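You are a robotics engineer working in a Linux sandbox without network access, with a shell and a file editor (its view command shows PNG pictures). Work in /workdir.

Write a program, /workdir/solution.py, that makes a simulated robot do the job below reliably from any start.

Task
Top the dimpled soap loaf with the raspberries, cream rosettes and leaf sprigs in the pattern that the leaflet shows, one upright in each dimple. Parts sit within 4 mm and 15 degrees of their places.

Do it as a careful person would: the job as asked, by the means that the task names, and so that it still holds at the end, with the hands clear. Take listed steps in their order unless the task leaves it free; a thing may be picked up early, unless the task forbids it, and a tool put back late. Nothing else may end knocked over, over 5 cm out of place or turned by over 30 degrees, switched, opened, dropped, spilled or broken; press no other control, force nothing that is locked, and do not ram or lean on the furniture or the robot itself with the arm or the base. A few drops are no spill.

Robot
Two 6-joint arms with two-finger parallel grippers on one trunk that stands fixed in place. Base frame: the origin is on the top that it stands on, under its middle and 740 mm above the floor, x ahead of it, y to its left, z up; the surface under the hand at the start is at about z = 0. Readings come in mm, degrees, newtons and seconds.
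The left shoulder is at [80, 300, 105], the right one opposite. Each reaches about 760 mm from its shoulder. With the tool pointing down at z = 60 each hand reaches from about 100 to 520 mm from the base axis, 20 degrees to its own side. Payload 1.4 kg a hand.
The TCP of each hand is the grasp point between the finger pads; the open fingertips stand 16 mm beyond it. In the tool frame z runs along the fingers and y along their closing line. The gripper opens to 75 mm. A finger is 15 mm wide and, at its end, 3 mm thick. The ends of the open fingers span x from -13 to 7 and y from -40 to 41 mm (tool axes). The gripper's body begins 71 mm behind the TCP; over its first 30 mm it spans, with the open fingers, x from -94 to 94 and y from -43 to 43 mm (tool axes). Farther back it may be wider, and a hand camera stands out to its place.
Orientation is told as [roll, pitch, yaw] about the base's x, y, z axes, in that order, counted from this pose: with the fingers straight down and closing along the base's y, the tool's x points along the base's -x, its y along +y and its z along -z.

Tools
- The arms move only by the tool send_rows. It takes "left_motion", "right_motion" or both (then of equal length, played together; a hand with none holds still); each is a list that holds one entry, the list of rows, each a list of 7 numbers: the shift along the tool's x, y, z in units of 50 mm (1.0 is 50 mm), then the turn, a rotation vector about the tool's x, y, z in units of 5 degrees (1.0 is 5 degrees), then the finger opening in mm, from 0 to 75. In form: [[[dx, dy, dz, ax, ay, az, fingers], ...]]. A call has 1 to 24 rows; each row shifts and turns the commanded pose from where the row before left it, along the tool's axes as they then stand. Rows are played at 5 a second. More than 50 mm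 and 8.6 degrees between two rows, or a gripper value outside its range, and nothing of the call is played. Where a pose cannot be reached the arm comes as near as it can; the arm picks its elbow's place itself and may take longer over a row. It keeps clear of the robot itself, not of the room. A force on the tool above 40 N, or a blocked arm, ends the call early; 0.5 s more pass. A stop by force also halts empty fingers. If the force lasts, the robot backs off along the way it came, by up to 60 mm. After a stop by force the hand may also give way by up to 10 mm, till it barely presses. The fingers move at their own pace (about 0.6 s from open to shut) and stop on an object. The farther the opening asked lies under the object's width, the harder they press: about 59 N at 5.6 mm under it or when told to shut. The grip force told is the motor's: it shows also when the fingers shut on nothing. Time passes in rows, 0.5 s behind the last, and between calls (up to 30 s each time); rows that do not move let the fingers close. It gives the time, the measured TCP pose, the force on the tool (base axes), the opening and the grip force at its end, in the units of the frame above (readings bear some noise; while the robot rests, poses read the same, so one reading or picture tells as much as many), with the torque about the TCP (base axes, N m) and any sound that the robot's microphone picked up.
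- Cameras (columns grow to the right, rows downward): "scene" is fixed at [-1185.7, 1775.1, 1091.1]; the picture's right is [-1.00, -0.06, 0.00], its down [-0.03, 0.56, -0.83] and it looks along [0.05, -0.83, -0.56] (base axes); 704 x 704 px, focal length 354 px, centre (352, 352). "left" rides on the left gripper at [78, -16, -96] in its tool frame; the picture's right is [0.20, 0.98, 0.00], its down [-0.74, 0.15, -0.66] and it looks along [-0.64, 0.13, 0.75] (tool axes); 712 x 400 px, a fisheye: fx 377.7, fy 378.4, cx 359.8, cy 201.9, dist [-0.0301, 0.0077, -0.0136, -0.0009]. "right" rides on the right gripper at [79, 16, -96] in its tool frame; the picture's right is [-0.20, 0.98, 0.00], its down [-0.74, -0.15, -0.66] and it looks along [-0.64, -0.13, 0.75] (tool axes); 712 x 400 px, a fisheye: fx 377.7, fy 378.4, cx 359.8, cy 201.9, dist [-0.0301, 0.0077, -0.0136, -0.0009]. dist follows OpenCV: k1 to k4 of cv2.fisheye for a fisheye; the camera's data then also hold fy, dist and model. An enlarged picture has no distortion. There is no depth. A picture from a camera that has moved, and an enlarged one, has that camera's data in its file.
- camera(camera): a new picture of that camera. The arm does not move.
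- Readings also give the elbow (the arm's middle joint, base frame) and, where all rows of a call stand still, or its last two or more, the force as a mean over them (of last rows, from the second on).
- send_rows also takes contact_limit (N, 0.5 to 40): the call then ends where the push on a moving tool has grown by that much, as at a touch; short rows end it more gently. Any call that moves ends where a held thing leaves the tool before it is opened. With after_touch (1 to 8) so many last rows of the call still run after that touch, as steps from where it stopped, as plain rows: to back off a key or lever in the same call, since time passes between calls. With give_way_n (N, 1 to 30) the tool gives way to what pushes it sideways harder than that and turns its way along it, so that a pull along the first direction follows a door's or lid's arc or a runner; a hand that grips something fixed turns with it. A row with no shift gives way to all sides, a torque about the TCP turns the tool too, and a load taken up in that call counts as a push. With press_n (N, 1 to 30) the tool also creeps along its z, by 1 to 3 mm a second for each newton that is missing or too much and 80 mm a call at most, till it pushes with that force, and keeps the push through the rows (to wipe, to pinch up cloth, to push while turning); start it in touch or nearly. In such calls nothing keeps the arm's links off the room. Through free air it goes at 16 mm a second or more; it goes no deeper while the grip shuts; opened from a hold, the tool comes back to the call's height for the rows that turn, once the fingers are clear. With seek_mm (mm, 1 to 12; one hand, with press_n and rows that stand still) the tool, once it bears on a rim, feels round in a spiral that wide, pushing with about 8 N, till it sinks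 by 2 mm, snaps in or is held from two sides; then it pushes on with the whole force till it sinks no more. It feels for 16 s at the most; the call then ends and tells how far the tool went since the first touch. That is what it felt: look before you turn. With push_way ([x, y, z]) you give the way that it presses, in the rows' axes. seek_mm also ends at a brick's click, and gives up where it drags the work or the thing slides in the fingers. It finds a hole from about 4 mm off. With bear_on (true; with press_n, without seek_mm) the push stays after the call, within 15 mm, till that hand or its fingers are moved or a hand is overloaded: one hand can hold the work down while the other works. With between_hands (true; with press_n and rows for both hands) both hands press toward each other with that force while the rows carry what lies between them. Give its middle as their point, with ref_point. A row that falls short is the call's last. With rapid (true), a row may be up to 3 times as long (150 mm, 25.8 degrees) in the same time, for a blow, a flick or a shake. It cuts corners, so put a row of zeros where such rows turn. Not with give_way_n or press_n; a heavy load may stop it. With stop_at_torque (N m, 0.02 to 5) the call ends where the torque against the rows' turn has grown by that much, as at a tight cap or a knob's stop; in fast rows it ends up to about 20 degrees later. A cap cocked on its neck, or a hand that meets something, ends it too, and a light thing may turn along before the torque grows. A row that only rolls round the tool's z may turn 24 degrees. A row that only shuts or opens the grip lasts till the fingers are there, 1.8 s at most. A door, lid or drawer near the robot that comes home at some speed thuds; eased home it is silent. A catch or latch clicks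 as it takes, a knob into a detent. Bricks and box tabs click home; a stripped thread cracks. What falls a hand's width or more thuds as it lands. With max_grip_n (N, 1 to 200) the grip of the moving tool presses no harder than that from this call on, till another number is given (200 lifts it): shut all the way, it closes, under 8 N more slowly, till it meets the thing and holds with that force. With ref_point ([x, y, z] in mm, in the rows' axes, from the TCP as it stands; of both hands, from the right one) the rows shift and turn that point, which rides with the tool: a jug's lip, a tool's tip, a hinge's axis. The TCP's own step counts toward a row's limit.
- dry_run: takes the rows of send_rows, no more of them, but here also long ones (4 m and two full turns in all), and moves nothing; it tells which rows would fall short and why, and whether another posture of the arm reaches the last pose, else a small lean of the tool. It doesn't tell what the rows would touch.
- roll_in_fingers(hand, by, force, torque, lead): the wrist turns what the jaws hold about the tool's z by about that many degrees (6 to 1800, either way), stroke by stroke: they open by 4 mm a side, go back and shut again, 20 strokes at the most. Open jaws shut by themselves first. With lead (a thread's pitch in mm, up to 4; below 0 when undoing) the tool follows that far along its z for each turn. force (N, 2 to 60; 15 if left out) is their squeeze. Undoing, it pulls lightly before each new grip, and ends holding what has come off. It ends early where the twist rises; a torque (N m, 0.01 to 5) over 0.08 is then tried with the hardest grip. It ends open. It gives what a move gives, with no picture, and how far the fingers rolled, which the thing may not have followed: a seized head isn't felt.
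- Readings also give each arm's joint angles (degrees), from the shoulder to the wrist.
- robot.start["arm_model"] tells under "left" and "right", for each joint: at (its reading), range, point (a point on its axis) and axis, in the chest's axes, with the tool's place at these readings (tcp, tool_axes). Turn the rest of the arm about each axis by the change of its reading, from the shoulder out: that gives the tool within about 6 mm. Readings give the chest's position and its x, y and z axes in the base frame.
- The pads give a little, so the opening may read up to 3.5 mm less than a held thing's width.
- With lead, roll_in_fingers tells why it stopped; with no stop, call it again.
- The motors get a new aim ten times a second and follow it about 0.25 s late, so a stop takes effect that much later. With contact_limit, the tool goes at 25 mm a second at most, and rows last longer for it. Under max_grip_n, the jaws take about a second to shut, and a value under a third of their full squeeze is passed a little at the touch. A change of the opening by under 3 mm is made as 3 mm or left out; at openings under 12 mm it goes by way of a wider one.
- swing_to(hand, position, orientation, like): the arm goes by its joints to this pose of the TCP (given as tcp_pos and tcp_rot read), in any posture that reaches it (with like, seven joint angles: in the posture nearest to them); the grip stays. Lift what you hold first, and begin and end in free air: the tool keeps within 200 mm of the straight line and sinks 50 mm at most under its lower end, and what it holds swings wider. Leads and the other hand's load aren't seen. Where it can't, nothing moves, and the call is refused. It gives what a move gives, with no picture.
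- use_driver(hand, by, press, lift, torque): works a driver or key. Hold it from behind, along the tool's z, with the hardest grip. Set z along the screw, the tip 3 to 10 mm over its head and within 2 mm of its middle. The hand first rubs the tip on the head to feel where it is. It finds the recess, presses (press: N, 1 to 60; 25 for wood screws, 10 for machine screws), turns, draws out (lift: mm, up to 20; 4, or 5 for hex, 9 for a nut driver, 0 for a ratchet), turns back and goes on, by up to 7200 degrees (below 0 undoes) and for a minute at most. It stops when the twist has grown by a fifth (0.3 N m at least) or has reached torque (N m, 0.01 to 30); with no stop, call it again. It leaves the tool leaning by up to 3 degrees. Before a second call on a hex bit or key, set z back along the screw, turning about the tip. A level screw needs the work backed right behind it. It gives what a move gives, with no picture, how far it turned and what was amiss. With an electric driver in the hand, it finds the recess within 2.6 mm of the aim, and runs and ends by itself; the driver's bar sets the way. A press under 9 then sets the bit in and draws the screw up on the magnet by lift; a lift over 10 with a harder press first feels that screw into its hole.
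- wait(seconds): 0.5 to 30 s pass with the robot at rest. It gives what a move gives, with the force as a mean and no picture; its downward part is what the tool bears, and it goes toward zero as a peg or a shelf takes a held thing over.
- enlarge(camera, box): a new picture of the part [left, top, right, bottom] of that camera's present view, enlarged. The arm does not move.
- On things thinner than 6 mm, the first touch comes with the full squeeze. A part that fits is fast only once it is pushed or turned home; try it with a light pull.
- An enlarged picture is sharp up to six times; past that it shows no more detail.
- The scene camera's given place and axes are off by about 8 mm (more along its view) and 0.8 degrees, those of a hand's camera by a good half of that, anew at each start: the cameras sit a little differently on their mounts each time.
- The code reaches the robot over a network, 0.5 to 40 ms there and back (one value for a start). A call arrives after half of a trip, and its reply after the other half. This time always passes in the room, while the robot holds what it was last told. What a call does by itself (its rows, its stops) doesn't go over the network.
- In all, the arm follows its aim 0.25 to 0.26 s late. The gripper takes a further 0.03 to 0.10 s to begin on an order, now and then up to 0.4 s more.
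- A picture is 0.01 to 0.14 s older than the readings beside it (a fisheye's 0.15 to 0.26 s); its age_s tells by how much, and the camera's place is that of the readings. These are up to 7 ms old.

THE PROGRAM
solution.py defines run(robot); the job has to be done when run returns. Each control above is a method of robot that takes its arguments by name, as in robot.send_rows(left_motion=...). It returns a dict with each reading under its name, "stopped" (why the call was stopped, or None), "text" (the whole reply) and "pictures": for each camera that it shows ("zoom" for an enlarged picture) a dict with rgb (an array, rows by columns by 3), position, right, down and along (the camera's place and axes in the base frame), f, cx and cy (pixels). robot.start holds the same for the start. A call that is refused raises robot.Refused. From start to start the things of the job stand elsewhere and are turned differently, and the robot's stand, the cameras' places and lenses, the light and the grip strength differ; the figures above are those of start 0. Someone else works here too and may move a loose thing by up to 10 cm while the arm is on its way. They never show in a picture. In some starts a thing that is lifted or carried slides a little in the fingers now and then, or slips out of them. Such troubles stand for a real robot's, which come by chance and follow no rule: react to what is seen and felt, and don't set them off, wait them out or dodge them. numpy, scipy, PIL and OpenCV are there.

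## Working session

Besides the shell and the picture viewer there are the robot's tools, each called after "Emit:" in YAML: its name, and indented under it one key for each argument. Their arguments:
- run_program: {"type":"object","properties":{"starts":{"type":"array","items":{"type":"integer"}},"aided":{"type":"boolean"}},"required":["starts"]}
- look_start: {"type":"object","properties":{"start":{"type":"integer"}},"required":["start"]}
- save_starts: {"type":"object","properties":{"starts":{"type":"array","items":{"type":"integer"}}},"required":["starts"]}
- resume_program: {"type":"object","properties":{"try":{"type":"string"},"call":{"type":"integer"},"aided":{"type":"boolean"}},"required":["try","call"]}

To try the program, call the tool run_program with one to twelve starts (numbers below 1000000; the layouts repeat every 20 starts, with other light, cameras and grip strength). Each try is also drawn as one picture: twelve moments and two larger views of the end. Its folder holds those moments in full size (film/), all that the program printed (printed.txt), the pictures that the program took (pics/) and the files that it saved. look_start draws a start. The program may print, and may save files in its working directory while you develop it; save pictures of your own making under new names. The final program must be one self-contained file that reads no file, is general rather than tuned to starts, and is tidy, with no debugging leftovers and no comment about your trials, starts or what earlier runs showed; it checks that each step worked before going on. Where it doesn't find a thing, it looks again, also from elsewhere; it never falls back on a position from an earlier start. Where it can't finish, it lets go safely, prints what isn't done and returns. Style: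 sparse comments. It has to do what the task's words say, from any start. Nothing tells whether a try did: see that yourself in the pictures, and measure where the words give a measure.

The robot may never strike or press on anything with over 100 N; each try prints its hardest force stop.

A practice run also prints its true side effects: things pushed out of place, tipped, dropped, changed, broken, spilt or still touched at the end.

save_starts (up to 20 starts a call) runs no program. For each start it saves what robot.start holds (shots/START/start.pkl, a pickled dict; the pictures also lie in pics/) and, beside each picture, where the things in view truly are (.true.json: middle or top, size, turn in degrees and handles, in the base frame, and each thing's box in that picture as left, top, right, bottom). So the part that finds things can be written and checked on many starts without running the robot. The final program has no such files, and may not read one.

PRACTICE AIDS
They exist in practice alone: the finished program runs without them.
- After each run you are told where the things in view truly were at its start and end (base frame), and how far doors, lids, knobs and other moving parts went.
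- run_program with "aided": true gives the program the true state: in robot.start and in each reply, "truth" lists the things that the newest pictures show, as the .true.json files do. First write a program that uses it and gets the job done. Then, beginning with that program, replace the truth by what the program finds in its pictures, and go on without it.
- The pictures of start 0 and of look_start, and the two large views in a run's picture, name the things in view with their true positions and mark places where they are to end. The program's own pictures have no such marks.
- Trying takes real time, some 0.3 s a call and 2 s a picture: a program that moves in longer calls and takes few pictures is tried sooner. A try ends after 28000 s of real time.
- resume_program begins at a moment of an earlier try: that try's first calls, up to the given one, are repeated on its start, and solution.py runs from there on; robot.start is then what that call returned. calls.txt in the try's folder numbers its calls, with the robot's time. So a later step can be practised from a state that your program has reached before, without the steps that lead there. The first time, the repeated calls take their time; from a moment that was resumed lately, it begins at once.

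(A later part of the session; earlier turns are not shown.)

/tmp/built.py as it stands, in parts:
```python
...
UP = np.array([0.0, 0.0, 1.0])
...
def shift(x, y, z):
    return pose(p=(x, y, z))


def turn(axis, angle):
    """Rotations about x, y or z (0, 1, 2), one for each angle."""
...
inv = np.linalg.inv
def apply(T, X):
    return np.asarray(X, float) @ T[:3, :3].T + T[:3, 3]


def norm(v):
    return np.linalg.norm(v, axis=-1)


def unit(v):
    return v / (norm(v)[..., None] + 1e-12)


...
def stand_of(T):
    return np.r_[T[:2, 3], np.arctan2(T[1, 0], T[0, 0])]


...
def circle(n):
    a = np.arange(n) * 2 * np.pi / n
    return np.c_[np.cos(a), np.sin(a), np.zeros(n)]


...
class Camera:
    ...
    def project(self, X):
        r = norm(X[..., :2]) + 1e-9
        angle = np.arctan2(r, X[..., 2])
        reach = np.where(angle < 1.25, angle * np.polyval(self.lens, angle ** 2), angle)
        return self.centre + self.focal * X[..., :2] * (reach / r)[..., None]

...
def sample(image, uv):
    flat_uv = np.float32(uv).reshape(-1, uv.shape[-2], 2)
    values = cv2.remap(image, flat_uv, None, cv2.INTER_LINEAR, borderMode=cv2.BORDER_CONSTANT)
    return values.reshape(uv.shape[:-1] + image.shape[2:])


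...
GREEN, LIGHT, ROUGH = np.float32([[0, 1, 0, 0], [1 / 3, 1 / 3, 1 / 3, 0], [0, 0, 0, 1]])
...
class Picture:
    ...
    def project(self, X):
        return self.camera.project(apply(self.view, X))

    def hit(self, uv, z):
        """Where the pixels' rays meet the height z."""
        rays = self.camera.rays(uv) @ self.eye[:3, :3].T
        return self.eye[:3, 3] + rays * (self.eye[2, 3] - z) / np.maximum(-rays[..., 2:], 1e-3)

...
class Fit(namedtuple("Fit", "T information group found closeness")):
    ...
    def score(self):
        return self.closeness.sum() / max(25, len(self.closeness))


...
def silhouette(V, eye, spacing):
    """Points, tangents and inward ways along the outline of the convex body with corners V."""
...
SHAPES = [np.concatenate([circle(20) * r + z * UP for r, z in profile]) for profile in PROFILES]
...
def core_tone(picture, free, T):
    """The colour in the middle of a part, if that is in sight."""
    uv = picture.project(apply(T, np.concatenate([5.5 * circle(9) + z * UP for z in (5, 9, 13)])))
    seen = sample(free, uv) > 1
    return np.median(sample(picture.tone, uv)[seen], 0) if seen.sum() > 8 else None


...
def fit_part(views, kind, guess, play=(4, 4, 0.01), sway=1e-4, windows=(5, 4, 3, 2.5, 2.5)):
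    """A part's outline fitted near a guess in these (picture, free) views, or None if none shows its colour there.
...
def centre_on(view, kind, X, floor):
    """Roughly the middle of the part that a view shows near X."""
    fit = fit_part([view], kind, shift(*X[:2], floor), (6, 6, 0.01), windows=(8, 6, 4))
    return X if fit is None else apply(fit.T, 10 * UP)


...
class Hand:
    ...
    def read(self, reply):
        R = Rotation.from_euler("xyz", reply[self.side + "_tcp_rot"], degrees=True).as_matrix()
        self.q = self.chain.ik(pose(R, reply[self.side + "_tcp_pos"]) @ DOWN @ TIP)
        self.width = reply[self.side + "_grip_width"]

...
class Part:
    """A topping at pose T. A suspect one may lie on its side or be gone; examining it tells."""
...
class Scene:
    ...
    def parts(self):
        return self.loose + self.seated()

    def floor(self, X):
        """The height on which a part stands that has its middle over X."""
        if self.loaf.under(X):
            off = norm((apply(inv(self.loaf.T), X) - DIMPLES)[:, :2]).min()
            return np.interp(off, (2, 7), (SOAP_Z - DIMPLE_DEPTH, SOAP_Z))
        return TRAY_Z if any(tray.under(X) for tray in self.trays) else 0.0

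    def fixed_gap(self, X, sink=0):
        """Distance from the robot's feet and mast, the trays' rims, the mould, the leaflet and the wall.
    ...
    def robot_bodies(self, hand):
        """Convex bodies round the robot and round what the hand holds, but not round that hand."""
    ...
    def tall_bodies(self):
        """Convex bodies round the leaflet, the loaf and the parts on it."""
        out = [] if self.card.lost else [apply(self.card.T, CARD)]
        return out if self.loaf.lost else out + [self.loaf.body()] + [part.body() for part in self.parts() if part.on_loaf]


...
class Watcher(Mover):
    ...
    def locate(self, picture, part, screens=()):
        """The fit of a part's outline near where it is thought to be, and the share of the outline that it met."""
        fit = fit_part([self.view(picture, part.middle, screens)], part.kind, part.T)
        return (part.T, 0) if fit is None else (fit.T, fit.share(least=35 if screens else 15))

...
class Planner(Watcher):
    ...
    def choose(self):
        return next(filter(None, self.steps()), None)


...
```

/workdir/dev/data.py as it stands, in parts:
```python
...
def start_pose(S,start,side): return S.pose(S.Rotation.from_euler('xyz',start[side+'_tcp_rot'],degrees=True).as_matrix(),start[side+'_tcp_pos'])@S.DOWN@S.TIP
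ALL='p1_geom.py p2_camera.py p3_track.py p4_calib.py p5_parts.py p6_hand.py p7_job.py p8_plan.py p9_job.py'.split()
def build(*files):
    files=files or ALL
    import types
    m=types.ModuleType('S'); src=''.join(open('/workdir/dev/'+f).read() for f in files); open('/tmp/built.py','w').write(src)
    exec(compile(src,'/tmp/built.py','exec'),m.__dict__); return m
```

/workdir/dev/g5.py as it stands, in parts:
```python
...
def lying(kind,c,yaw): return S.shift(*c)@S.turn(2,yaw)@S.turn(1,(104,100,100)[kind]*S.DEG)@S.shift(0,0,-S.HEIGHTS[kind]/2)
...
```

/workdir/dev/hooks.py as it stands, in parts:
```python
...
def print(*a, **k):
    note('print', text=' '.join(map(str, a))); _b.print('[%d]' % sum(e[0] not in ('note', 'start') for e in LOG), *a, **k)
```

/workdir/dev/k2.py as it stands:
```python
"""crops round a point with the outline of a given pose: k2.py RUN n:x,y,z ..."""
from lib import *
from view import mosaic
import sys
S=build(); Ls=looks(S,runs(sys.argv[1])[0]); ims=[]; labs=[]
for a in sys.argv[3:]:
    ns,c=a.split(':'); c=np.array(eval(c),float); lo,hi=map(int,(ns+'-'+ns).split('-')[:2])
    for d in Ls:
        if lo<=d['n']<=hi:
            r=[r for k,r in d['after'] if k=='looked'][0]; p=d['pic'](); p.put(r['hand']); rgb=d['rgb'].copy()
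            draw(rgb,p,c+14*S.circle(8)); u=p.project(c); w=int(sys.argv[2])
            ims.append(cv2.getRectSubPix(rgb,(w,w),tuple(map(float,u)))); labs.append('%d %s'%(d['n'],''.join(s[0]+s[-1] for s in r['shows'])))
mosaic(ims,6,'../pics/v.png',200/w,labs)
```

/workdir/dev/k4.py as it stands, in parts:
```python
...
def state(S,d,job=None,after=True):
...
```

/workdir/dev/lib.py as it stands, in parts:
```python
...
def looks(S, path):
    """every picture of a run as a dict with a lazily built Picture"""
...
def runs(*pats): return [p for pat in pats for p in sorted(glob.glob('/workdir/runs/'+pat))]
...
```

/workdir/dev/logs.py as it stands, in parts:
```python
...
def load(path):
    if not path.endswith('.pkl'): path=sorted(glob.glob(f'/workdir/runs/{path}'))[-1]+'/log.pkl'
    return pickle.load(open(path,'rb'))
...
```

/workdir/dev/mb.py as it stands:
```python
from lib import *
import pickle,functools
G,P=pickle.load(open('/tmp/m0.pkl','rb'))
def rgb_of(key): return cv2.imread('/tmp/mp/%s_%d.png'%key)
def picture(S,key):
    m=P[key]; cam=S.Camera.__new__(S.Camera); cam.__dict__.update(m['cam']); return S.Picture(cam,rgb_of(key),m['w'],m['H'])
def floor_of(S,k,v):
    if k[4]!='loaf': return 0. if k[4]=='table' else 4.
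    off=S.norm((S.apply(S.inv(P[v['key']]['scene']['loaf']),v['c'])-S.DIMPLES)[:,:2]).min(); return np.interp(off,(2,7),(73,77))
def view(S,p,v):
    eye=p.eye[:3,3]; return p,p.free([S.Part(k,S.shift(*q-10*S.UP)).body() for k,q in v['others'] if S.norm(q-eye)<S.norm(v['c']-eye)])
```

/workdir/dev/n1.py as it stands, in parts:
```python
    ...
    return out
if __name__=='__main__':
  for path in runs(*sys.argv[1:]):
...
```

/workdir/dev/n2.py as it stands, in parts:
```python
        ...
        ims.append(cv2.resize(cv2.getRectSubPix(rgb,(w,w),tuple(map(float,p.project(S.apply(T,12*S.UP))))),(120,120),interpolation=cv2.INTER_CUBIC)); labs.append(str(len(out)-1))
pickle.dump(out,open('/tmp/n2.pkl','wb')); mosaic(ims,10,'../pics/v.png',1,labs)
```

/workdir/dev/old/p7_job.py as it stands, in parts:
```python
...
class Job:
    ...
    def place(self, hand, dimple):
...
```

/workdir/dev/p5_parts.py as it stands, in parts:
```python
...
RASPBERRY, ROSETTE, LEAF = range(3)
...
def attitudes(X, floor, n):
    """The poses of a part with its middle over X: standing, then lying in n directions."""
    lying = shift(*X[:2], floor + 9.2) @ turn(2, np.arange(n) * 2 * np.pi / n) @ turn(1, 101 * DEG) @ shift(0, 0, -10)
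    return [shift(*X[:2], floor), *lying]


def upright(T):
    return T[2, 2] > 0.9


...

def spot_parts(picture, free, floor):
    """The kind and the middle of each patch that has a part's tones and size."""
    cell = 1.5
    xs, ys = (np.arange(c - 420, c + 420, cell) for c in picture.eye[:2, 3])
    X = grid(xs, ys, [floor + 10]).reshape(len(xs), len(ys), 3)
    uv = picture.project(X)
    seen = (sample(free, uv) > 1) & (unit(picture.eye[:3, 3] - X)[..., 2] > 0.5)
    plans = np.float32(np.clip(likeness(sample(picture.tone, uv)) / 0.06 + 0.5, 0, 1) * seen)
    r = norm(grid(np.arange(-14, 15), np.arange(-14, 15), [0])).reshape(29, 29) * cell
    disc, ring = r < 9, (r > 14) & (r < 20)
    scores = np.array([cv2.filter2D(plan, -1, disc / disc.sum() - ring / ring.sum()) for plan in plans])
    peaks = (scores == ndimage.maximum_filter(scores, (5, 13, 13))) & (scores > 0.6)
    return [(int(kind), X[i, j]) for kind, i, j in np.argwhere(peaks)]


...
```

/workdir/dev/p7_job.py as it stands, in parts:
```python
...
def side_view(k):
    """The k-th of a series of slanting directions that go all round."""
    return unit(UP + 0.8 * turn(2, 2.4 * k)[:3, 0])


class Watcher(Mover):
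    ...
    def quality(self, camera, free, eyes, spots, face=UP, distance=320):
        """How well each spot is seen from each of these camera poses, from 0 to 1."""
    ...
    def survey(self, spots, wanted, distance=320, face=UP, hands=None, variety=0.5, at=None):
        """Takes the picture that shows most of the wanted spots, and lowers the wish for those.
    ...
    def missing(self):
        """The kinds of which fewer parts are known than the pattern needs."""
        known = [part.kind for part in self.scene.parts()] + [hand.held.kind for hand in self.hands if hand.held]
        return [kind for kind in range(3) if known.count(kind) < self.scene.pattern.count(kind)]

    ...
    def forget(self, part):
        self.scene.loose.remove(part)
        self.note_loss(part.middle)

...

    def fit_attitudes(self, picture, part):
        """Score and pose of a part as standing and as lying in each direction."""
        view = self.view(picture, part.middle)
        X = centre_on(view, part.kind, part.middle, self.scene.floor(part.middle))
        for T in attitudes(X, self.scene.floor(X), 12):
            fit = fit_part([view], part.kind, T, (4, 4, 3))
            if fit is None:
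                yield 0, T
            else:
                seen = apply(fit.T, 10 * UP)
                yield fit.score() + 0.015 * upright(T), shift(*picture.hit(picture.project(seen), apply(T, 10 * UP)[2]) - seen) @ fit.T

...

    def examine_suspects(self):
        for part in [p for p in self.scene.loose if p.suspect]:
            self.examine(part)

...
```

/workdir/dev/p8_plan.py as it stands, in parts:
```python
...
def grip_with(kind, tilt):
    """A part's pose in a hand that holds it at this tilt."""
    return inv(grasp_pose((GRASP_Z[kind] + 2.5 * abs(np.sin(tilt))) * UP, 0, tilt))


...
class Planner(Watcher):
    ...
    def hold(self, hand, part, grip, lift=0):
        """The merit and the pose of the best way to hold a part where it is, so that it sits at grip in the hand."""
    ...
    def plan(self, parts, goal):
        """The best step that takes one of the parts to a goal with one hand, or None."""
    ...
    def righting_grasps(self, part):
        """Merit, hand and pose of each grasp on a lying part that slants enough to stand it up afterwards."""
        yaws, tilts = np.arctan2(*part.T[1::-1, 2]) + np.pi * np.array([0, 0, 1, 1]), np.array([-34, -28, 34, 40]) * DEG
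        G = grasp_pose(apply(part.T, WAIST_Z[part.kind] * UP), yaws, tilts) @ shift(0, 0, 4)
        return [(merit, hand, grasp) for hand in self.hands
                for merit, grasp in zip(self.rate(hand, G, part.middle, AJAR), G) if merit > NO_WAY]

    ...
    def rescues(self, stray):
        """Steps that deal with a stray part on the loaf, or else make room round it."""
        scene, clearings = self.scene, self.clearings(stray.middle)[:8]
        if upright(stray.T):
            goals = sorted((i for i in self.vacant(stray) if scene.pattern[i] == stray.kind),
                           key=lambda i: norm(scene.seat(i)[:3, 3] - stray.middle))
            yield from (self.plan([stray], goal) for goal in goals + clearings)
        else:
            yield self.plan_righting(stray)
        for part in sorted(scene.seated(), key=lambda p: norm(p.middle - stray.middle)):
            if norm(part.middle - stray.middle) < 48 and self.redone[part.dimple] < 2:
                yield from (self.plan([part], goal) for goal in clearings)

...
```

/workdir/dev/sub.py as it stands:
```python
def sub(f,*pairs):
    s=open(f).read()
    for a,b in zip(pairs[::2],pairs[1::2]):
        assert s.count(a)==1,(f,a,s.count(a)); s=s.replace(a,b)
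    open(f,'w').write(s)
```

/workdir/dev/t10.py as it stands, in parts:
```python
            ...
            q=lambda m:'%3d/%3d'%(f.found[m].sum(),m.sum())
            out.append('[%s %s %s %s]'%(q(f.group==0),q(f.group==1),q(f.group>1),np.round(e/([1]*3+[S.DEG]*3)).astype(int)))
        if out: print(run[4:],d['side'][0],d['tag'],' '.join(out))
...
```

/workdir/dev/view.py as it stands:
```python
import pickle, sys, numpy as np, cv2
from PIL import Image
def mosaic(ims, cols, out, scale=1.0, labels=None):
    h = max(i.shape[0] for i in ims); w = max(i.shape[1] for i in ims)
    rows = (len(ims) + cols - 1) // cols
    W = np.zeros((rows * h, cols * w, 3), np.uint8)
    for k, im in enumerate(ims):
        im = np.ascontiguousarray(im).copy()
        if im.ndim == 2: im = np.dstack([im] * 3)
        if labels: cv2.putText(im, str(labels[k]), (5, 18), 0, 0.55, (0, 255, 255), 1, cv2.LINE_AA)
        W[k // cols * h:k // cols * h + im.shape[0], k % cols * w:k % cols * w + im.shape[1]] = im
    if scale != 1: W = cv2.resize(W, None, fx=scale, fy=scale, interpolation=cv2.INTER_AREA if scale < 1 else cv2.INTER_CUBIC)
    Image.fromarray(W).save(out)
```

View /workdir/pics/v.png

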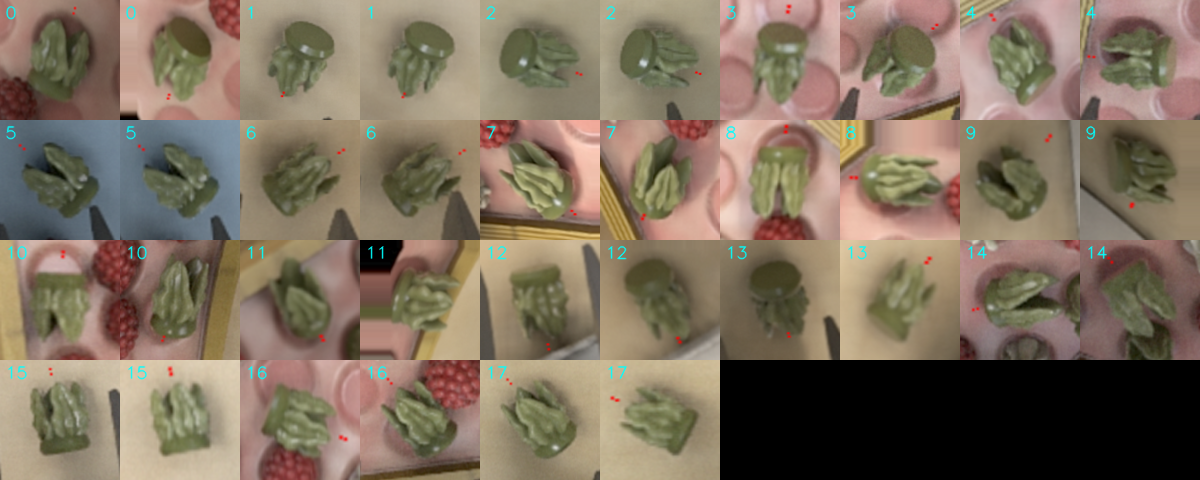

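```bash
cd /workdir/dev; cat > n3.py <<'E'
from mb import *
import sys
S=build(); np.set_printoptions(precision=1); D=pickle.load(open('/tmp/n2.pkl','rb')); wrong={3,7,8,10,11,14}
items=[]
for i,(k,V,TT) in enumerate(D):
    if i!=9: items.append(('lie%d'%i,[(view(S,picture(S,v['key']),v),T[i in wrong],T[i not in wrong]) for v,T in zip(V,TT) if T[0] is not None and T[1] is not None]))
rng=np.random.default_rng(0); flip=S.shift(0,0,24.5)@S.turn(0,np.pi)
for k in sorted(G):
    if k[1]==2 and (k[3]>140 or k[3]<5 and rng.random()<(1 if k[4]=='table' else 0.07)):
        V=[v for v in G[k] if v['dist']<245 and v['angle']<54][:5]; rows=[]
        for v in V:
            vw=view(S,picture(S,v['key']),v); fl=floor_of(S,k,v); X=S.centre_on(vw,2,v['c'],fl); T=S.shift(*X[:2],fl)
            F=[S.fit_part([vw],2,g,(4,4,3)) for g in (T,T@flip)]
            if None not in F: rows.append((vw,F[k[3]>140].T,F[k[3]<140].T))
        if len(rows)>1: items.append(('inv' if k[3]>140 else 'up '+k[4],rows))
def cue(vw,T,depths=(1.5,3),mix=S.LIGHT,spacing=0.8,lim=0.75):
    p,free=vw; eye=(S.inv(T)@p.eye)[:3,3]; pts,along,inward=S.silhouette(S.SHAPES[2],eye,spacing)
    ray=S.unit(eye-12*S.UP); axis=S.unit(S.UP-ray[2]*ray)
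    uv=p.project(S.apply(T,np.array([pts+d*inward for d in depths])))
    tone=S.sample(p.tone,uv)@mix; ok=S.sample(free,uv).min(0)>1
    step=np.abs(tone-np.roll(tone,1,1)).mean(0); e=inward@axis
    top,foot=step[ok&(e<-lim)],step[ok&(e>lim)]
    if min(len(top),len(foot))<6: return 0
    return np.log((top.mean()+0.005)/(foot.mean()+0.005))
def report(name,f):
    rows=[(n,np.array([(f(vw,a)-f(vw,b))/2 for vw,a,b in R])) for n,R in items]
    allv=np.concatenate([r for n,r in rows if n[0]=='l']); print(name,'lying views wrong %d/%d'%((allv<0).sum(),len(allv)),'z %.2f'%(allv.mean()/allv.std()))
    print('   lie',np.array([r.mean() for n,r in rows if n[0]=='l']),'inv',np.array([r.mean() for n,r in rows if n[0]=='i']),'up',np.sort([r.mean() for n,r in rows if n[0]=='u'])[::2])
if __name__=='__main__':
    for depths in ((1,2),(1.5,3),(2,4),(3,5),(1,2,3,4)):
        for mname,mix in (('light',S.LIGHT),):
            for sp,lim in ((0.8,0.75),(1.5,0.75),(1.5,0.9)): report('%s %s %s %s'%(depths,mname,sp,lim),lambda vw,T:cue(vw,T,depths,mix,sp,lim))
E
python3 n3.py
```

```text
(1, 2) light 0.8 0.75 lying views wrong 5/72 z 1.44
   lie [ 0.9  1.4  1.3  1.1  0.9  0.7  0.6  0.9  1.1  1.1  0.0  0.7  0.8  0.7  0.6  0.2  0.1] inv [ 0.6  1.2  1.4  1.3  1.4] up [-0.2  0.1  0.4  0.4  0.5  0.6  0.8  0.9  0.9  1.0]
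(1, 2) light 1.5 0.75 lying views wrong 6/72 z 1.38
   lie [ 0.9  1.5  1.4  1.2  1.0  0.6  0.7  1.0  1.0  1.2 -0.0  0.7  0.9  0.8  0.5  0.2  0.1] inv [ 0.6  1.4  1.5  1.4  1.5] up [-0.2  0.1  0.3  0.5  0.5  0.6  0.9  0.9  1.0  1.2]
(1, 2) light 1.5 0.9 lying views wrong 7/72 z 1.31
   lie [ 1.1  1.6  1.4  1.0  1.0  0.8  0.6  0.9  1.0  1.4 -0.1  0.8  1.1  0.8  0.5  0.1 -0.1] inv [ 0.4  0.8  0.9  0.6  1.3] up [-0.2  0.0  0.3  0.4  0.5  0.5  0.6  0.6  0.6  0.8]
(1.5, 3) light 0.8 0.75 lying views wrong 2/72 z 1.56
   lie [ 0.9  1.6  1.5  1.3  1.2  0.8  0.7  0.6  0.8  1.1  0.2  0.7  0.8  0.7  0.6  0.3  0.2] inv [ 0.5  1.2  1.4  1.4  1.4] up [-0.4 -0.3  0.1  0.3  0.3  0.5  0.6  0.7  0.7  0.9]
(1.5, 3) light 1.5 0.75 lying views wrong 3/72 z 1.48
   lie [ 1.0  1.7  1.6  1.4  1.2  0.8  0.7  0.7  0.7  1.2  0.2  0.7  0.9  0.8  0.6  0.4  0.1] inv [ 0.5  1.3  1.6  1.6  1.6] up [-0.5 -0.2  0.2  0.3  0.4  0.5  0.6  0.8  0.9  1.0]
(1.5, 3) light 1.5 0.9 lying views wrong 5/72 z 1.40
   lie [ 1.1  1.7  1.5  1.3  1.2  1.0  0.6  0.5  0.7  1.3  0.1  0.8  1.0  0.8  0.6  0.3  0.0] inv [ 0.4  0.7  0.9  0.7  1.4] up [-0.3 -0.0  0.2  0.3  0.3  0.4  0.4  0.5  0.6  0.7]
(2, 4) light 0.8 0.75 lying views wrong 3/72 z 1.65
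   lie [ 0.9  1.6  1.6  1.3  1.1  0.9  0.7  0.5  0.7  1.0  0.5  0.7  0.9  0.7  0.7  0.4  0.3] inv [ 0.4  1.1  1.4  1.4  1.5] up [-0.6 -0.5 -0.1  0.1  0.3  0.4  0.4  0.5  0.7  0.8]
(2, 4) light 1.5 0.75 lying views wrong 3/72 z 1.58
   lie [ 1.0  1.7  1.7  1.5  1.2  1.0  0.7  0.5  0.7  1.1  0.4  0.6  1.0  0.7  0.7  0.4  0.2] inv [ 0.4  1.3  1.5  1.5  1.6] up [-0.5 -0.4 -0.0  0.2  0.3  0.3  0.5  0.6  0.8  0.9]
(2, 4) light 1.5 0.9 lying views wrong 4/72 z 1.48
   lie [ 1.0  1.8  1.6  1.3  1.2  1.1  0.6  0.4  0.7  1.2  0.4  0.7  1.1  0.7  0.8  0.3  0.1] inv [ 0.3  0.7  1.0  0.7  1.4] up [-0.3 -0.0  0.1  0.2  0.2  0.3  0.4  0.5  0.5  0.7]
(3, 5) light 0.8 0.75 lying views wrong 4/72 z 1.58
   lie [ 0.6  1.7  1.6  1.2  1.2  0.4  0.7  0.3  0.5  0.9  0.6  0.8  0.9  0.7  0.8  0.6  0.4] inv [ 0.1  1.1  1.3  1.3  1.2] up [-0.8 -0.5 -0.4 -0.2  0.1  0.1  0.3  0.4  0.5  0.7]
(3, 5) light 1.5 0.75 lying views wrong 3/72 z 1.56
   lie [ 0.8  1.7  1.6  1.4  1.0  0.5  0.8  0.3  0.5  1.1  0.6  0.7  1.1  0.8  0.9  0.6  0.4] inv [ 0.3  1.1  1.4  1.5  1.3] up [-0.8 -0.5 -0.3 -0.1  0.0  0.2  0.3  0.4  0.7  0.7]
(3, 5) light 1.5 0.9 lying views wrong 4/72 z 1.51
   lie [ 0.8  1.8  1.6  1.2  1.0  0.9  0.7  0.2  0.5  1.1  0.6  0.8  1.1  0.7  0.9  0.5  0.3] inv [ 0.3  0.6  0.9  0.6  1.1] up [-0.3 -0.2 -0.1 -0.0  0.1  0.2  0.3  0.4  0.5  0.7]
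(1, 2, 3, 4) light 0.8 0.75 lying views wrong 3/72 z 1.65
   lie [ 0.9  1.5  1.5  1.3  1.0  0.8  0.6  0.6  0.8  1.1  0.3  0.7  0.8  0.7  0.7  0.4  0.2] inv [ 0.4  1.1  1.4  1.3  1.4] up [-0.4 -0.4  0.1  0.1  0.3  0.4  0.5  0.6  0.7  0.8]
(1, 2, 3, 4) light 1.5 0.75 lying views wrong 3/72 z 1.59
   lie [ 1.0  1.6  1.5  1.4  1.1  0.9  0.7  0.6  0.7  1.2  0.3  0.7  1.0  0.8  0.7  0.4  0.2] inv [ 0.4  1.3  1.5  1.5  1.5] up [-0.4 -0.2  0.1  0.2  0.4  0.4  0.6  0.8  0.8  0.9]
(1, 2, 3, 4) light 1.5 0.9 lying views wrong 2/72 z 1.50
   lie [ 1.1  1.7  1.5  1.2  1.1  1.0  0.6  0.5  0.7  1.3  0.2  0.7  1.1  0.8  0.7  0.3  0.1] inv [ 0.3  0.7  0.9  0.7  1.3] up [-0.2 -0.0  0.2  0.2  0.3  0.4  0.4  0.5  0.6  0.7]
```

```bash
cd /workdir/dev; cat > x.py <<'E'
from n3 import *
np.set_printoptions(precision=2)
def top(vw,T,inverted):
    p,free=vw; c=S.apply(T,(0 if inverted else 24)*S.UP)
    uv=p.project(c+np.array([r*S.circle(n) for r,n in ((4,32),(5.5,32))])); tone=S.sample(p.tone,uv)
    l=tone@S.LIGHT; return np.abs(l-np.roll(l,1,1)).mean(), np.median(S.sample(p.tone,p.project(c+2*S.circle(8)))@S.ROUGH)
for n,R in items:
    if n[0]=='i':
        print(n,np.array([top(vw,b,False) for vw,a,b in R]).T.ravel(), [round(S.fit_part([vw],2,b,(4,4,3)).score(),2) if S.fit_part([vw],2,b,(4,4,3)) else None for vw,a,b in R])
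U=[np.array([top(vw,a,False) for vw,a,b in R]) for n,R in items if n[0]=='u']
print(np.sort([u[:,0].mean() for u in U]),np.percentile(np.concatenate(U),[0,5,50],axis=0).T)
E
python3 x.py
```

```text
inv [ 0.03  0.02  0.02  0.52  0.34  0.30] [np.float64(0.71), np.float64(0.75), np.float64(0.7)]
inv [ 0.02  0.03  0.02  0.01  0.12  0.40  0.09  0.06] [np.float64(0.54), np.float64(0.59), np.float64(0.59), np.float64(0.62)]
inv [ 0.02  0.01  0.01  0.01  0.02  0.10  0.16  0.17  0.22  0.19] [np.float64(0.41), np.float64(0.68), np.float64(0.65), np.float64(0.65), np.float64(0.7)]
inv [ 0.02  0.02  0.01  0.21  0.20  0.12] [np.float64(0.44), np.float64(0.6), np.float64(0.41)]
inv [ 0.02  0.01  0.01  0.02  0.09  0.02  0.04  0.10] [np.float64(0.63), np.float64(0.7), np.float64(0.43), np.float64(0.68)]
[ 0.06  0.08  0.09  0.09  0.10  0.10  0.10  0.11  0.11  0.11  0.11  0.12  0.12  0.12  0.13  0.13  0.14  0.14  0.15  0.15] [[ 0.05  0.06  0.11]
 [ 0.03  1.00  1.00]]
```

```bash
cd /workdir/dev; python3 - <<'E'
from sub import sub
sub('p5_parts.py','''def spot_parts(''','''def grain(picture, rings):
    """How much the brightness changes from point to point along these rings, at each place."""
    light = sample(picture.tone, picture.project(rings)) @ LIGHT
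    return np.abs(light - np.roll(light, 1, 1)).mean(0)


def on_its_head(picture, kind, T):
    """Whether a sprig that seems to stand shows its smooth foot on top."""
    return kind == LEAF and grain(picture, apply(T, [r * circle(32) + 24 * UP for r in (4, 5.5)])).mean() < 0.035


def leafiness(picture, free, T):
    """Above 0 if a lying sprig is rougher at the end that is taken for its top; its outline is alike at both."""
    eye = (inv(T) @ picture.eye)[:3, 3]
    points, _, inward = silhouette(SHAPES[LEAF], eye, 0.8)
    rings = apply(T, [points + depth * inward for depth in (2, 4)])
    steps, seen = grain(picture, rings) + 0.005, sample(free, picture.project(rings)).min(0) > 1
    end = inward[:, 2] / norm(unit(eye - 12 * UP)[:2])
    top, foot = steps[seen & (end < -0.75)], steps[seen & (end > 0.75)]
    return np.log(top.mean() / foot.mean()) if min(len(top), len(foot)) > 5 else 0


def spot_parts(''')
s=open('p7_job.py').read()
a=s.index('    def fit_attitudes('); b=s.index('    def examine_suspects(self):')
s=s[:a]+'''    def fit_attitudes(self, view, part):
        """Score and pose of a part as standing and as lying in each direction. One on its head counts as lying."""
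        picture, X = view[0], centre_on(view, part.kind, part.middle, self.scene.floor(part.middle))
        for T in attitudes(X, self.scene.floor(X), 12):
            fit = fit_part([view], part.kind, T, (4, 4, 3))
            if fit is None or upright(T) and on_its_head(picture, part.kind, fit.T):
                yield 0, T
            else:
                seen = apply(fit.T, 10 * UP)
                yield fit.score() + 0.015 * upright(T), shift(*picture.hit(picture.project(seen), apply(T, 10 * UP)[2]) - seen) @ fit.T

    def examine(self, part):
        """Looks at a part from several sides to tell whether it stands or lies; forgets it if it isn't there."""
        scene, views, rows, scores = self.scene, [], [], np.zeros(2)
        for k in range(7):
            spots = part.middle + 12 * circle(8)
            hand, picture = self.survey(spots, np.ones(8), 170, side_view(k), at=part.middle)
            if self.quality(hand.camera, picture.free(scene.robot_bodies(hand)), picture.eye[None], spots, UP, 200).mean() > 0.3:
                views.append(self.view(picture, part.middle))
                rows.append(list(self.fit_attitudes(views[-1], part)))
                scores = np.mean([[score for score, _ in row] for row in rows], 0)
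            if len(rows) > 2 and (scores.max() < 0.2 or scores.max() > 0.4 and abs(scores[0] - scores[1:].max()) > 0.04):
                break
        part.suspect, part.examined = False, part.examined + 1
        if scores.max() > 0.3:
            weights, poses = zip(*(row[scores.argmax()] for row in rows))
            middle = np.average([apply(T, 10 * UP) for T in poses], 0, np.power(weights, 4))
            part.T = poses[np.argmax(weights)]
            part.T = shift(*middle - part.middle) @ part.T
            if part.kind == LEAF and not upright(part.T) and sum(leafiness(*view, T) for view, T in zip(views, poses)) < 0:
                centre = shift(*apply(part.T, 12 * UP))
                part.T = centre @ turn(2, np.pi) @ inv(centre) @ part.T
        if scores.max() <= 0.3 or any(norm(p.middle - part.middle) < 12 for p in scene.parts() if p is not part):
            self.forget(part)

'''+s[b:]
open('p7_job.py','w').write(s)
sub('p8_plan.py','''            yield from (self.plan([stray], goal) for goal in goals + clearings)
''','''            yield from (self.plan([stray], goal) for goal in (clearings + goals if stray.examined else goals + clearings))
''','''        """Steps that deal with a stray part on the loaf, or else make room round it."""
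''','''        """Steps that deal with a stray part on the loaf, or else make room round it.

        One that may stand crooked goes by way of the table, where it settles upright.
        """
''')
E
python3 k1.py ../runs/017_start39 548 625 | cut -c1-130;  python3 k1.py ../runs/017_start39 1100 1300 | cut -c1-130
cat > x.py <<'E'
from k4 import *
S=build(); np.set_printoptions(precision=1)
D=looks(S,runs('017_start39')[0]); d=D[-1]; job,hand,p=state(S,d); sc=job.scene
print([(q.kind,q.middle,q.T[:3,2]) for q in sc.loose],job.missing(),S.stand_of(sc.loaf.T),[S.stand_of(t.T) for t in sc.trays],S.stand_of(sc.card.T))
for q in sc.loose:
    print(S.apply(S.inv(sc.loaf.T),q.middle),S.apply(S.inv(sc.trays[1].T),q.middle),S.apply(S.inv(sc.card.T),q.middle),len(job.righting_grasps(q)))
    for h in job.hands:
        print(h.side,[round(job.hold(h,q,S.grip_with(2,t))[0],1) for t in S.TILTS])
E
python3 x.py; python3 k2.py 017_start39 260 1240-1259:392,-152,9
```

```text
550 >> forced drop of leaf sprig at [ 347. -156.  119.]
1154 >> no part can be brought to its dimple
1187 >> no part can be brought to its dimple
1226 >> no part can be brought to its dimple
1259 >> Not topped: dimples 14
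[] [2] [ 271.3    2.6    1.9] [array([ 262.7,  287.3,    0.0]), array([ 286.2, -293.1,    1.6])] [460.1  10.1  -1.6]
```

View /workdir/pics/v.png

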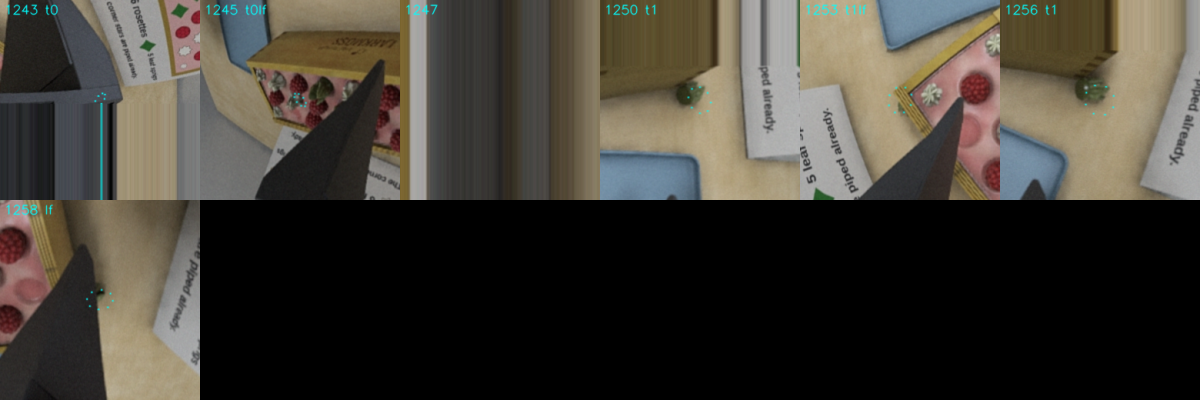

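```bash
cd /workdir/dev; cat > x.py <<'E'
from k4 import *
S=build(); np.set_printoptions(precision=2); job=None; ims=[]
D=looks(S,runs('017_start39')[0])
for d in D:
    if d['n']<550 or 'find_parts' not in d['where']: continue
    job,hand,p=state(S,d,job); sc=job.scene; c=np.array([382,-149,9.])
    free=p.free(sc.robot_bodies(hand)+sc.tall_bodies()); u=p.project(c); f=S.sample(free,u[None])[0]
    if f>0:
        sp=[(k,X) for k,X in S.spot_parts(p,free,S.TRAY_Z) if S.norm(X-c)<30]
        t=S.core_tone(p,free,S.shift(*c[:2],0))
        print(d['n'],'free %.0f dist %.0f polar %.0f'%(f,S.norm(c-p.eye[:3,3]),np.degrees(np.arccos(S.unit(p.eye[:3,3]-c)[2]))),[(k,X,sc.fixed_gap(X+10*S.UP).round(),S.sample(free,p.project(X+12*S.circle(12))).min().round()) for k,X in sp],t is not None and (t@S.RED,t@S.YELLOW,t[3]))
        rgb=d['rgb'].copy(); rgb[(free>0)&(free<1.5)]=(255,0,255); ims.append(cv2.resize(cv2.getRectSubPix(rgb,(100,100),tuple(map(float,u))),(200,200)))
print(S.apply(S.inv(sc.loaf.T),c))
from view import mosaic
mosaic(ims,6,'../pics/v.png',1,['']*len(ims))
E
python3 x.py
```

```text
554 free 14 dist 297 polar 5 [(1, array([ 386.49, -125.51,   14.00]), np.float64(18.0), np.float32(0.0)), (2, array([ 383.49, -148.01,   14.00]), np.float64(14.0), np.float32(0.0))] (np.float32(-0.007531166), np.float32(0.46785736), np.float32(1.0))
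556 free 14 dist 281 polar 5 [(2, array([ 383.65, -145.47,   14.00]), np.float64(13.0), np.float32(0.0))] (np.float32(-0.024366856), np.float32(0.44332552), np.float32(1.0))
558 free 15 dist 285 polar 41 [(2, array([ 374.80, -151.23,   14.00]), np.float64(11.0), np.float32(0.0))] (np.float32(-0.030900955), np.float32(0.37939692), np.float32(1.0))
562 free 13 dist 283 polar 49 [(2, array([ 384.20, -136.08,   14.00]), np.float64(13.0), np.float32(0.0))] (np.float32(-0.021766901), np.float32(0.33050942), np.float32(1.0))
574 free 8 dist 425 polar 43 [(2, array([ 383.80, -146.46,   14.00]), np.float64(13.0), np.float32(0.0))] (np.float32(-0.04601288), np.float32(0.4296155), np.float32(1.0))
591 free 13 dist 292 polar 14 [(1, array([ 362.19, -156.78,   14.00]), np.float64(13.0), np.float32(0.0)), (2, array([ 383.19, -147.78,   14.00]), np.float64(13.0), np.float32(0.0))] (np.float32(-0.008665085), np.float32(0.45658994), np.float32(1.0))
593 free 14 dist 244 polar 37 [(1, array([ 379.99, -129.77,   14.00]), np.float64(11.0), np.float32(0.0)), (2, array([ 385.99, -149.27,   14.00]), np.float64(17.0), np.float32(1.0))] (np.float32(0.0018494129), np.float32(0.4444921), np.float32(1.0))
765 free 13 dist 278 polar 8 [(2, array([ 382.66, -145.39,   14.00]), np.float64(12.0), np.float32(0.0))] (np.float32(-0.036798), np.float32(0.45659065), np.float32(1.0))
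779 free 14 dist 284 polar 5 [(1, array([ 382.95, -124.15,   14.00]), np.float64(15.0), np.float32(3.0)), (2, array([ 382.95, -145.15,   14.00]), np.float64(12.0), np.float32(0.0))] (np.float32(-0.03646946), np.float32(0.45454836), np.float32(1.0))
781 free 15 dist 285 polar 41 [(2, array([ 375.05, -152.47,   14.00]), np.float64(12.0), np.float32(0.0))] (np.float32(-0.029398918), np.float32(0.40361834), np.float32(1.0))
908 free 12 dist 346 polar 26 [(2, array([ 381.06, -149.07,   14.00]), np.float64(12.0), np.float32(0.0))] (np.float32(-0.041650295), np.float32(0.4721651), np.float32(1.0))
915 free 13 dist 307 polar 12 [(2, array([ 382.53, -143.62,   14.00]), np.float64(11.0), np.float32(0.0))] (np.float32(-0.011922836), np.float32(0.40614653), np.float32(1.0))
925 free 13 dist 339 polar 6 [(2, array([ 382.14, -146.86,   14.00]), np.float64(12.0), np.float32(0.0))] (np.float32(-0.047343254), np.float32(0.4871459), np.float32(1.0))
931 free 13 dist 317 polar 13 [(1, array([ 398.91, -139.93,   14.00]), np.float64(20.0), np.float32(0.0)), (2, array([ 380.91, -148.93,   14.00]), np.float64(12.0), np.float32(0.0))] (np.float32(-0.03563118), np.float32(0.4401579), np.float32(1.0))
933 free 17 dist 257 polar 24 [(2, array([ 380.58, -149.67,   14.00]), np.float64(13.0), np.float32(0.0))] (np.float32(-0.026795387), np.float32(0.4531088), np.float32(1.0))
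937 free 13 dist 283 polar 49 [(2, array([ 383.91, -136.87,   14.00]), np.float64(13.0), np.float32(0.0))] (np.float32(-0.031410933), np.float32(0.41849303), np.float32(1.0))
941 free 13 dist 328 polar 24 [(2, array([ 380.70, -147.87,   14.00]), np.float64(12.0), np.float32(0.0))] (np.float32(-0.02502489), np.float32(0.42935753), np.float32(1.0))
1004 free 11 dist 367 polar 16 [(2, array([ 380.73, -149.26,   14.00]), np.float64(13.0), np.float32(0.0))] (np.float32(-0.0021166801), np.float32(0.39112616), np.float32(1.0))
1019 free 16 dist 259 polar 24 [(2, array([ 380.27, -149.60,   14.00]), np.float64(12.0), np.float32(0.0))] (np.float32(-0.02593708), np.float32(0.42838573), np.float32(1.0))
1021 free 17 dist 271 polar 20 [(2, array([ 379.90, -147.68,   14.00]), np.float64(11.0), np.float32(0.0))] (np.float32(-0.033375263), np.float32(0.46575546), np.float32(1.0))
1023 free 12 dist 351 polar 8 [(1, array([ 387.10, -123.95,   14.00]), np.float64(19.0), np.float32(2.0)), (2, array([ 384.10, -146.45,   14.00]), np.float64(14.0), np.float32(0.0))] (np.float32(-0.033406734), np.float32(0.42104816), np.float32(1.0))
1096 free 9 dist 402 polar 18 [(1, array([ 384.17, -120.04,   14.00]), np.float64(18.0), np.float32(1.0)), (2, array([ 382.67, -144.04,   14.00]), np.float64(11.0), np.float32(0.0))] (np.float32(-0.037138462), np.float32(0.39514017), np.float32(1.0))
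1105 free 14 dist 239 polar 37 [(2, array([ 384.81, -149.56,   14.00]), np.float64(16.0), np.float32(0.0))] (np.float32(0.0012550354), np.float32(0.4713297), np.float32(1.0))
1107 free 14 dist 305 polar 12 [(1, array([ 380.98, -123.54,   14.00]), np.float64(14.0), np.float32(0.0)), (2, array([ 382.48, -146.04,   14.00]), np.float64(12.0), np.float32(0.0))] (np.float32(-0.005095005), np.float32(0.3865552), np.float32(1.0))
1111 free 14 dist 284 polar 39 [(2, array([ 375.49, -150.78,   14.00]), np.float64(11.0), np.float32(0.0))] (np.float32(-0.009590864), np.float32(0.47190356), np.float32(1.0))
1128 free 2 dist 378 polar 36 [(2, array([ 385.71, -141.39,   14.00]), np.float64(14.0), np.float32(0.0))] (np.float32(-0.04714489), np.float32(0.4493785), np.float32(1.0))
1145 free 15 dist 303 polar 34 [(1, array([ 356.27, -158.68,   14.00]), np.float64(13.0), np.float32(0.0)), (2, array([ 378.77, -149.68,   14.00]), np.float64(12.0), np.float32(0.0))] (np.float32(-0.040290117), np.float32(0.54289246), np.float32(1.0))
1150 free 15 dist 284 polar 42 [(2, array([ 374.13, -152.76,   14.00]), np.float64(12.0), np.float32(0.0))] (np.float32(-0.017799854), np.float32(0.39390564), np.float32(1.0))
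1154 free 14 dist 284 polar 49 [(2, array([ 383.19, -134.65,   14.00]), np.float64(13.0), np.float32(0.0))] (np.float32(-0.028178453), np.float32(0.36489964), np.float32(1.0))
1158 free 12 dist 364 polar 16 [(2, array([ 380.50, -148.05,   14.00]), np.float64(12.0), np.float32(0.0))] (np.float32(-0.008617401), np.float32(0.39702177), np.float32(1.0))
1164 free 11 dist 346 polar 38 [(2, array([ 376.62, -151.12,   14.00]), np.float64(12.0), np.float32(0.0))] (np.float32(-0.023180485), np.float32(0.49508905), np.float32(1.0))
1181 free 17 dist 252 polar 15 [(2, array([ 381.55, -147.20,   14.00]), np.float64(12.0), np.float32(0.0))] (np.float32(-0.008024216), np.float32(0.40851188), np.float32(1.0))
1184 free 12 dist 353 polar 8 [(1, array([ 384.18, -123.63,   14.00]), np.float64(17.0), np.float32(0.0)), (2, array([ 384.18, -146.13,   14.00]), np.float64(14.0), np.float32(0.0))] (np.float32(-0.018689156), np.float32(0.41854382), np.float32(1.0))
1187 free 11 dist 323 polar 38 [(1, array([ 381.32, -127.93,   14.00]), np.float64(13.0), np.float32(0.0)), (2, array([ 384.32, -148.93,   14.00]), np.float64(15.0), np.float32(0.0))] (np.float32(-0.0529294), np.float32(0.46190405), np.float32(1.0))
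1196 free 14 dist 307 polar 12 [(1, array([ 378.85, -120.32,   14.00]), np.float64(13.0), np.float32(0.0)), (2, array([ 381.85, -145.82,   14.00]), np.float64(11.0), np.float32(0.0))] (np.float32(-0.030389786), np.float32(0.38734818), np.float32(1.0))
1217 free 13 dist 338 polar 5 [(2, array([ 382.25, -146.43,   14.00]), np.float64(12.0), np.float32(0.0))] (np.float32(-0.018731594), np.float32(0.39695168), np.float32(1.0))
1219 free 11 dist 330 polar 44 [(2, array([ 375.39, -150.53,   14.00]), np.float64(11.0), np.float32(0.0))] (np.float32(-0.033527374), np.float32(0.65244627), np.float32(1.0))
1226 free 17 dist 271 polar 24 [(2, array([ 380.32, -148.68,   14.00]), np.float64(12.0), np.float32(0.0))] (np.float32(0.003335476), np.float32(0.425807), np.float32(1.0))
1239 free 9 dist 447 polar 48 [(2, array([ 382.93, -149.04,   14.00]), np.float64(14.0), np.float32(0.0))] (np.float32(-0.023284435), np.float32(0.4379642), np.float32(1.0))
1250 free 15 dist 286 polar 42 [(2, array([ 375.46, -151.38,   14.00]), np.float64(12.0), np.float32(0.0))] (np.float32(-0.02929449), np.float32(0.39929605), np.float32(1.0))
1256 free 17 dist 259 polar 23 [(2, array([ 379.90, -150.27,   14.00]), np.float64(13.0), np.float32(0.0))] (np.float32(-0.03863287), np.float32(0.4261856), np.float32(1.0))
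[-177.27  -61.71    9.00]
```

View /workdir/pics/v.png

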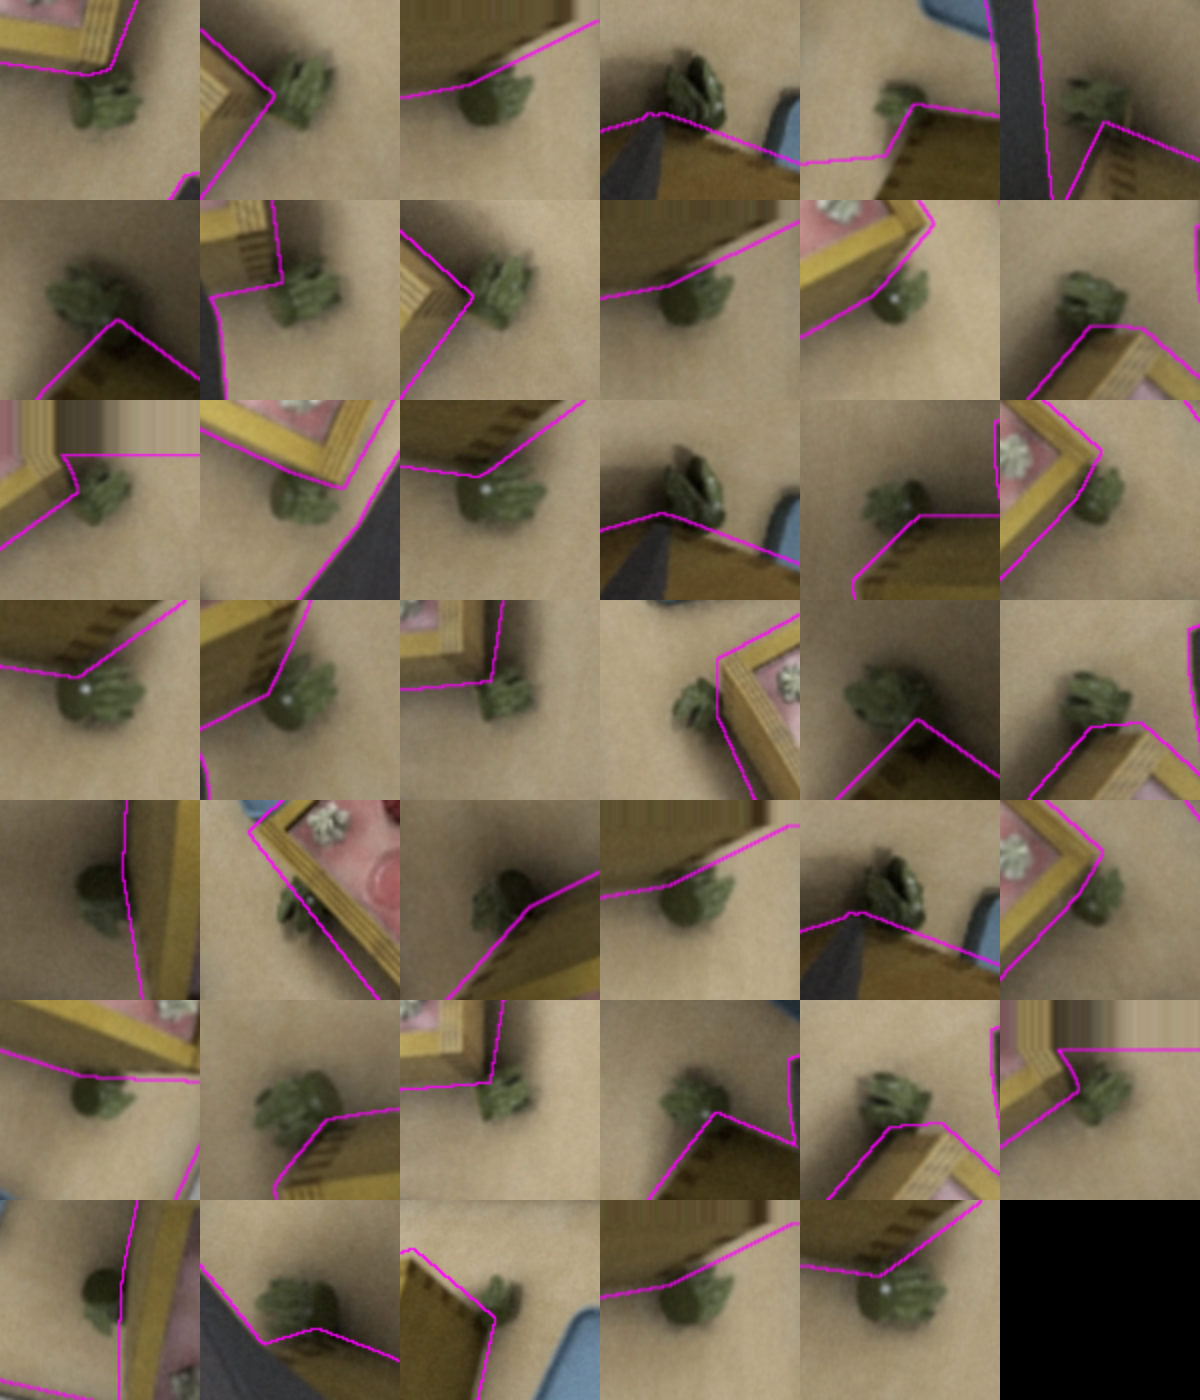

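```bash
cd /workdir/dev; cat > x.py <<'E'
from k4 import *
S=build(); np.set_printoptions(precision=2); job=None; R={1:[],2:[]}
D=looks(S,runs('017_start39')[0])
for d in D:
    if d['n']<550 or 'find_parts' not in d['where']: continue
    job,hand,p=state(S,d,job); sc=job.scene; c=np.array([382,-149,9.]); screens=sc.robot_bodies(hand)+sc.tall_bodies(); free=p.free(screens)
    for k,X in S.spot_parts(p,free,S.TRAY_Z):
        if sc.fixed_gap(X+10*S.UP)<5 or any(S.norm(X-q.middle)<20 for q in sc.parts()): continue
        fl=sc.floor(X); X=p.hit(p.project(X),fl+10); part=S.Part(k,S.shift(*S.centre_on(job.view(p,X,screens),k,X,fl)[:2],fl))
        R.setdefault((k,S.norm(X-c)<15),[]).append((job.locate(p,part,screens)[1],np.mean(S.sample(free,p.project(X+12*S.circle(12)))>2)))
for k,v in R.items():
    if v: v=np.array(v); print(k,len(v),'share',np.percentile(v[:,0],[0,10,50,90,100]),'ring',np.percentile(v[:,1],[0,10,50,90,100]),'all free',(v[:,1]==1).sum(),'share>.45',(v[:,0]>0.45).sum())
for yaw in range(0,360,45):
    sc.loose=[S.Part(2,S.shift(*c[:2],0)@S.turn(2,np.radians(yaw))@S.attitudes((0,0),0,1)[1])]; import time; t=time.time(); st=job.choose()
    print(yaw,st and (st.hand.side,S.stand_of(st.grasp)[2].round(1),st.grasp[2,2].round(2),st.goal[:2,3]),round(time.time()-t,1))
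E
python3 x.py
```

```text
(1, np.False_) 117 share [ 0.00  0.11  0.38  0.64  0.88] ring [ 0.00  0.25  0.67  1.00  1.00] all free 15 share>.45 42
(2, np.True_) 41 share [ 0.34  0.53  0.74  0.89  0.94] ring [ 0.67  0.75  0.83  0.92  0.92] all free 0 share>.45 39
0 ('right', np.float64(2.0), np.float64(-1.0), array([ 170.00, -140.00])) 1.3
45 ('right', np.float64(2.0), np.float64(-1.0), array([ 450.00, -300.00])) 0.6
90 ('right', np.float64(2.0), np.float64(-1.0), array([410.00, -60.00])) 0.4
135 ('right', np.float64(2.0), np.float64(-1.0), array([ 450.00, -300.00])) 0.7
180 ('right', np.float64(2.0), np.float64(-1.0), array([ 450.00, -300.00])) 0.7
225 ('right', np.float64(2.0), np.float64(-1.0), array([ 450.00, -380.00])) 1.8
270 None 4.0
315 ('right', np.float64(2.0), np.float64(-1.0), array([ 170.00, -140.00])) 1.2
```

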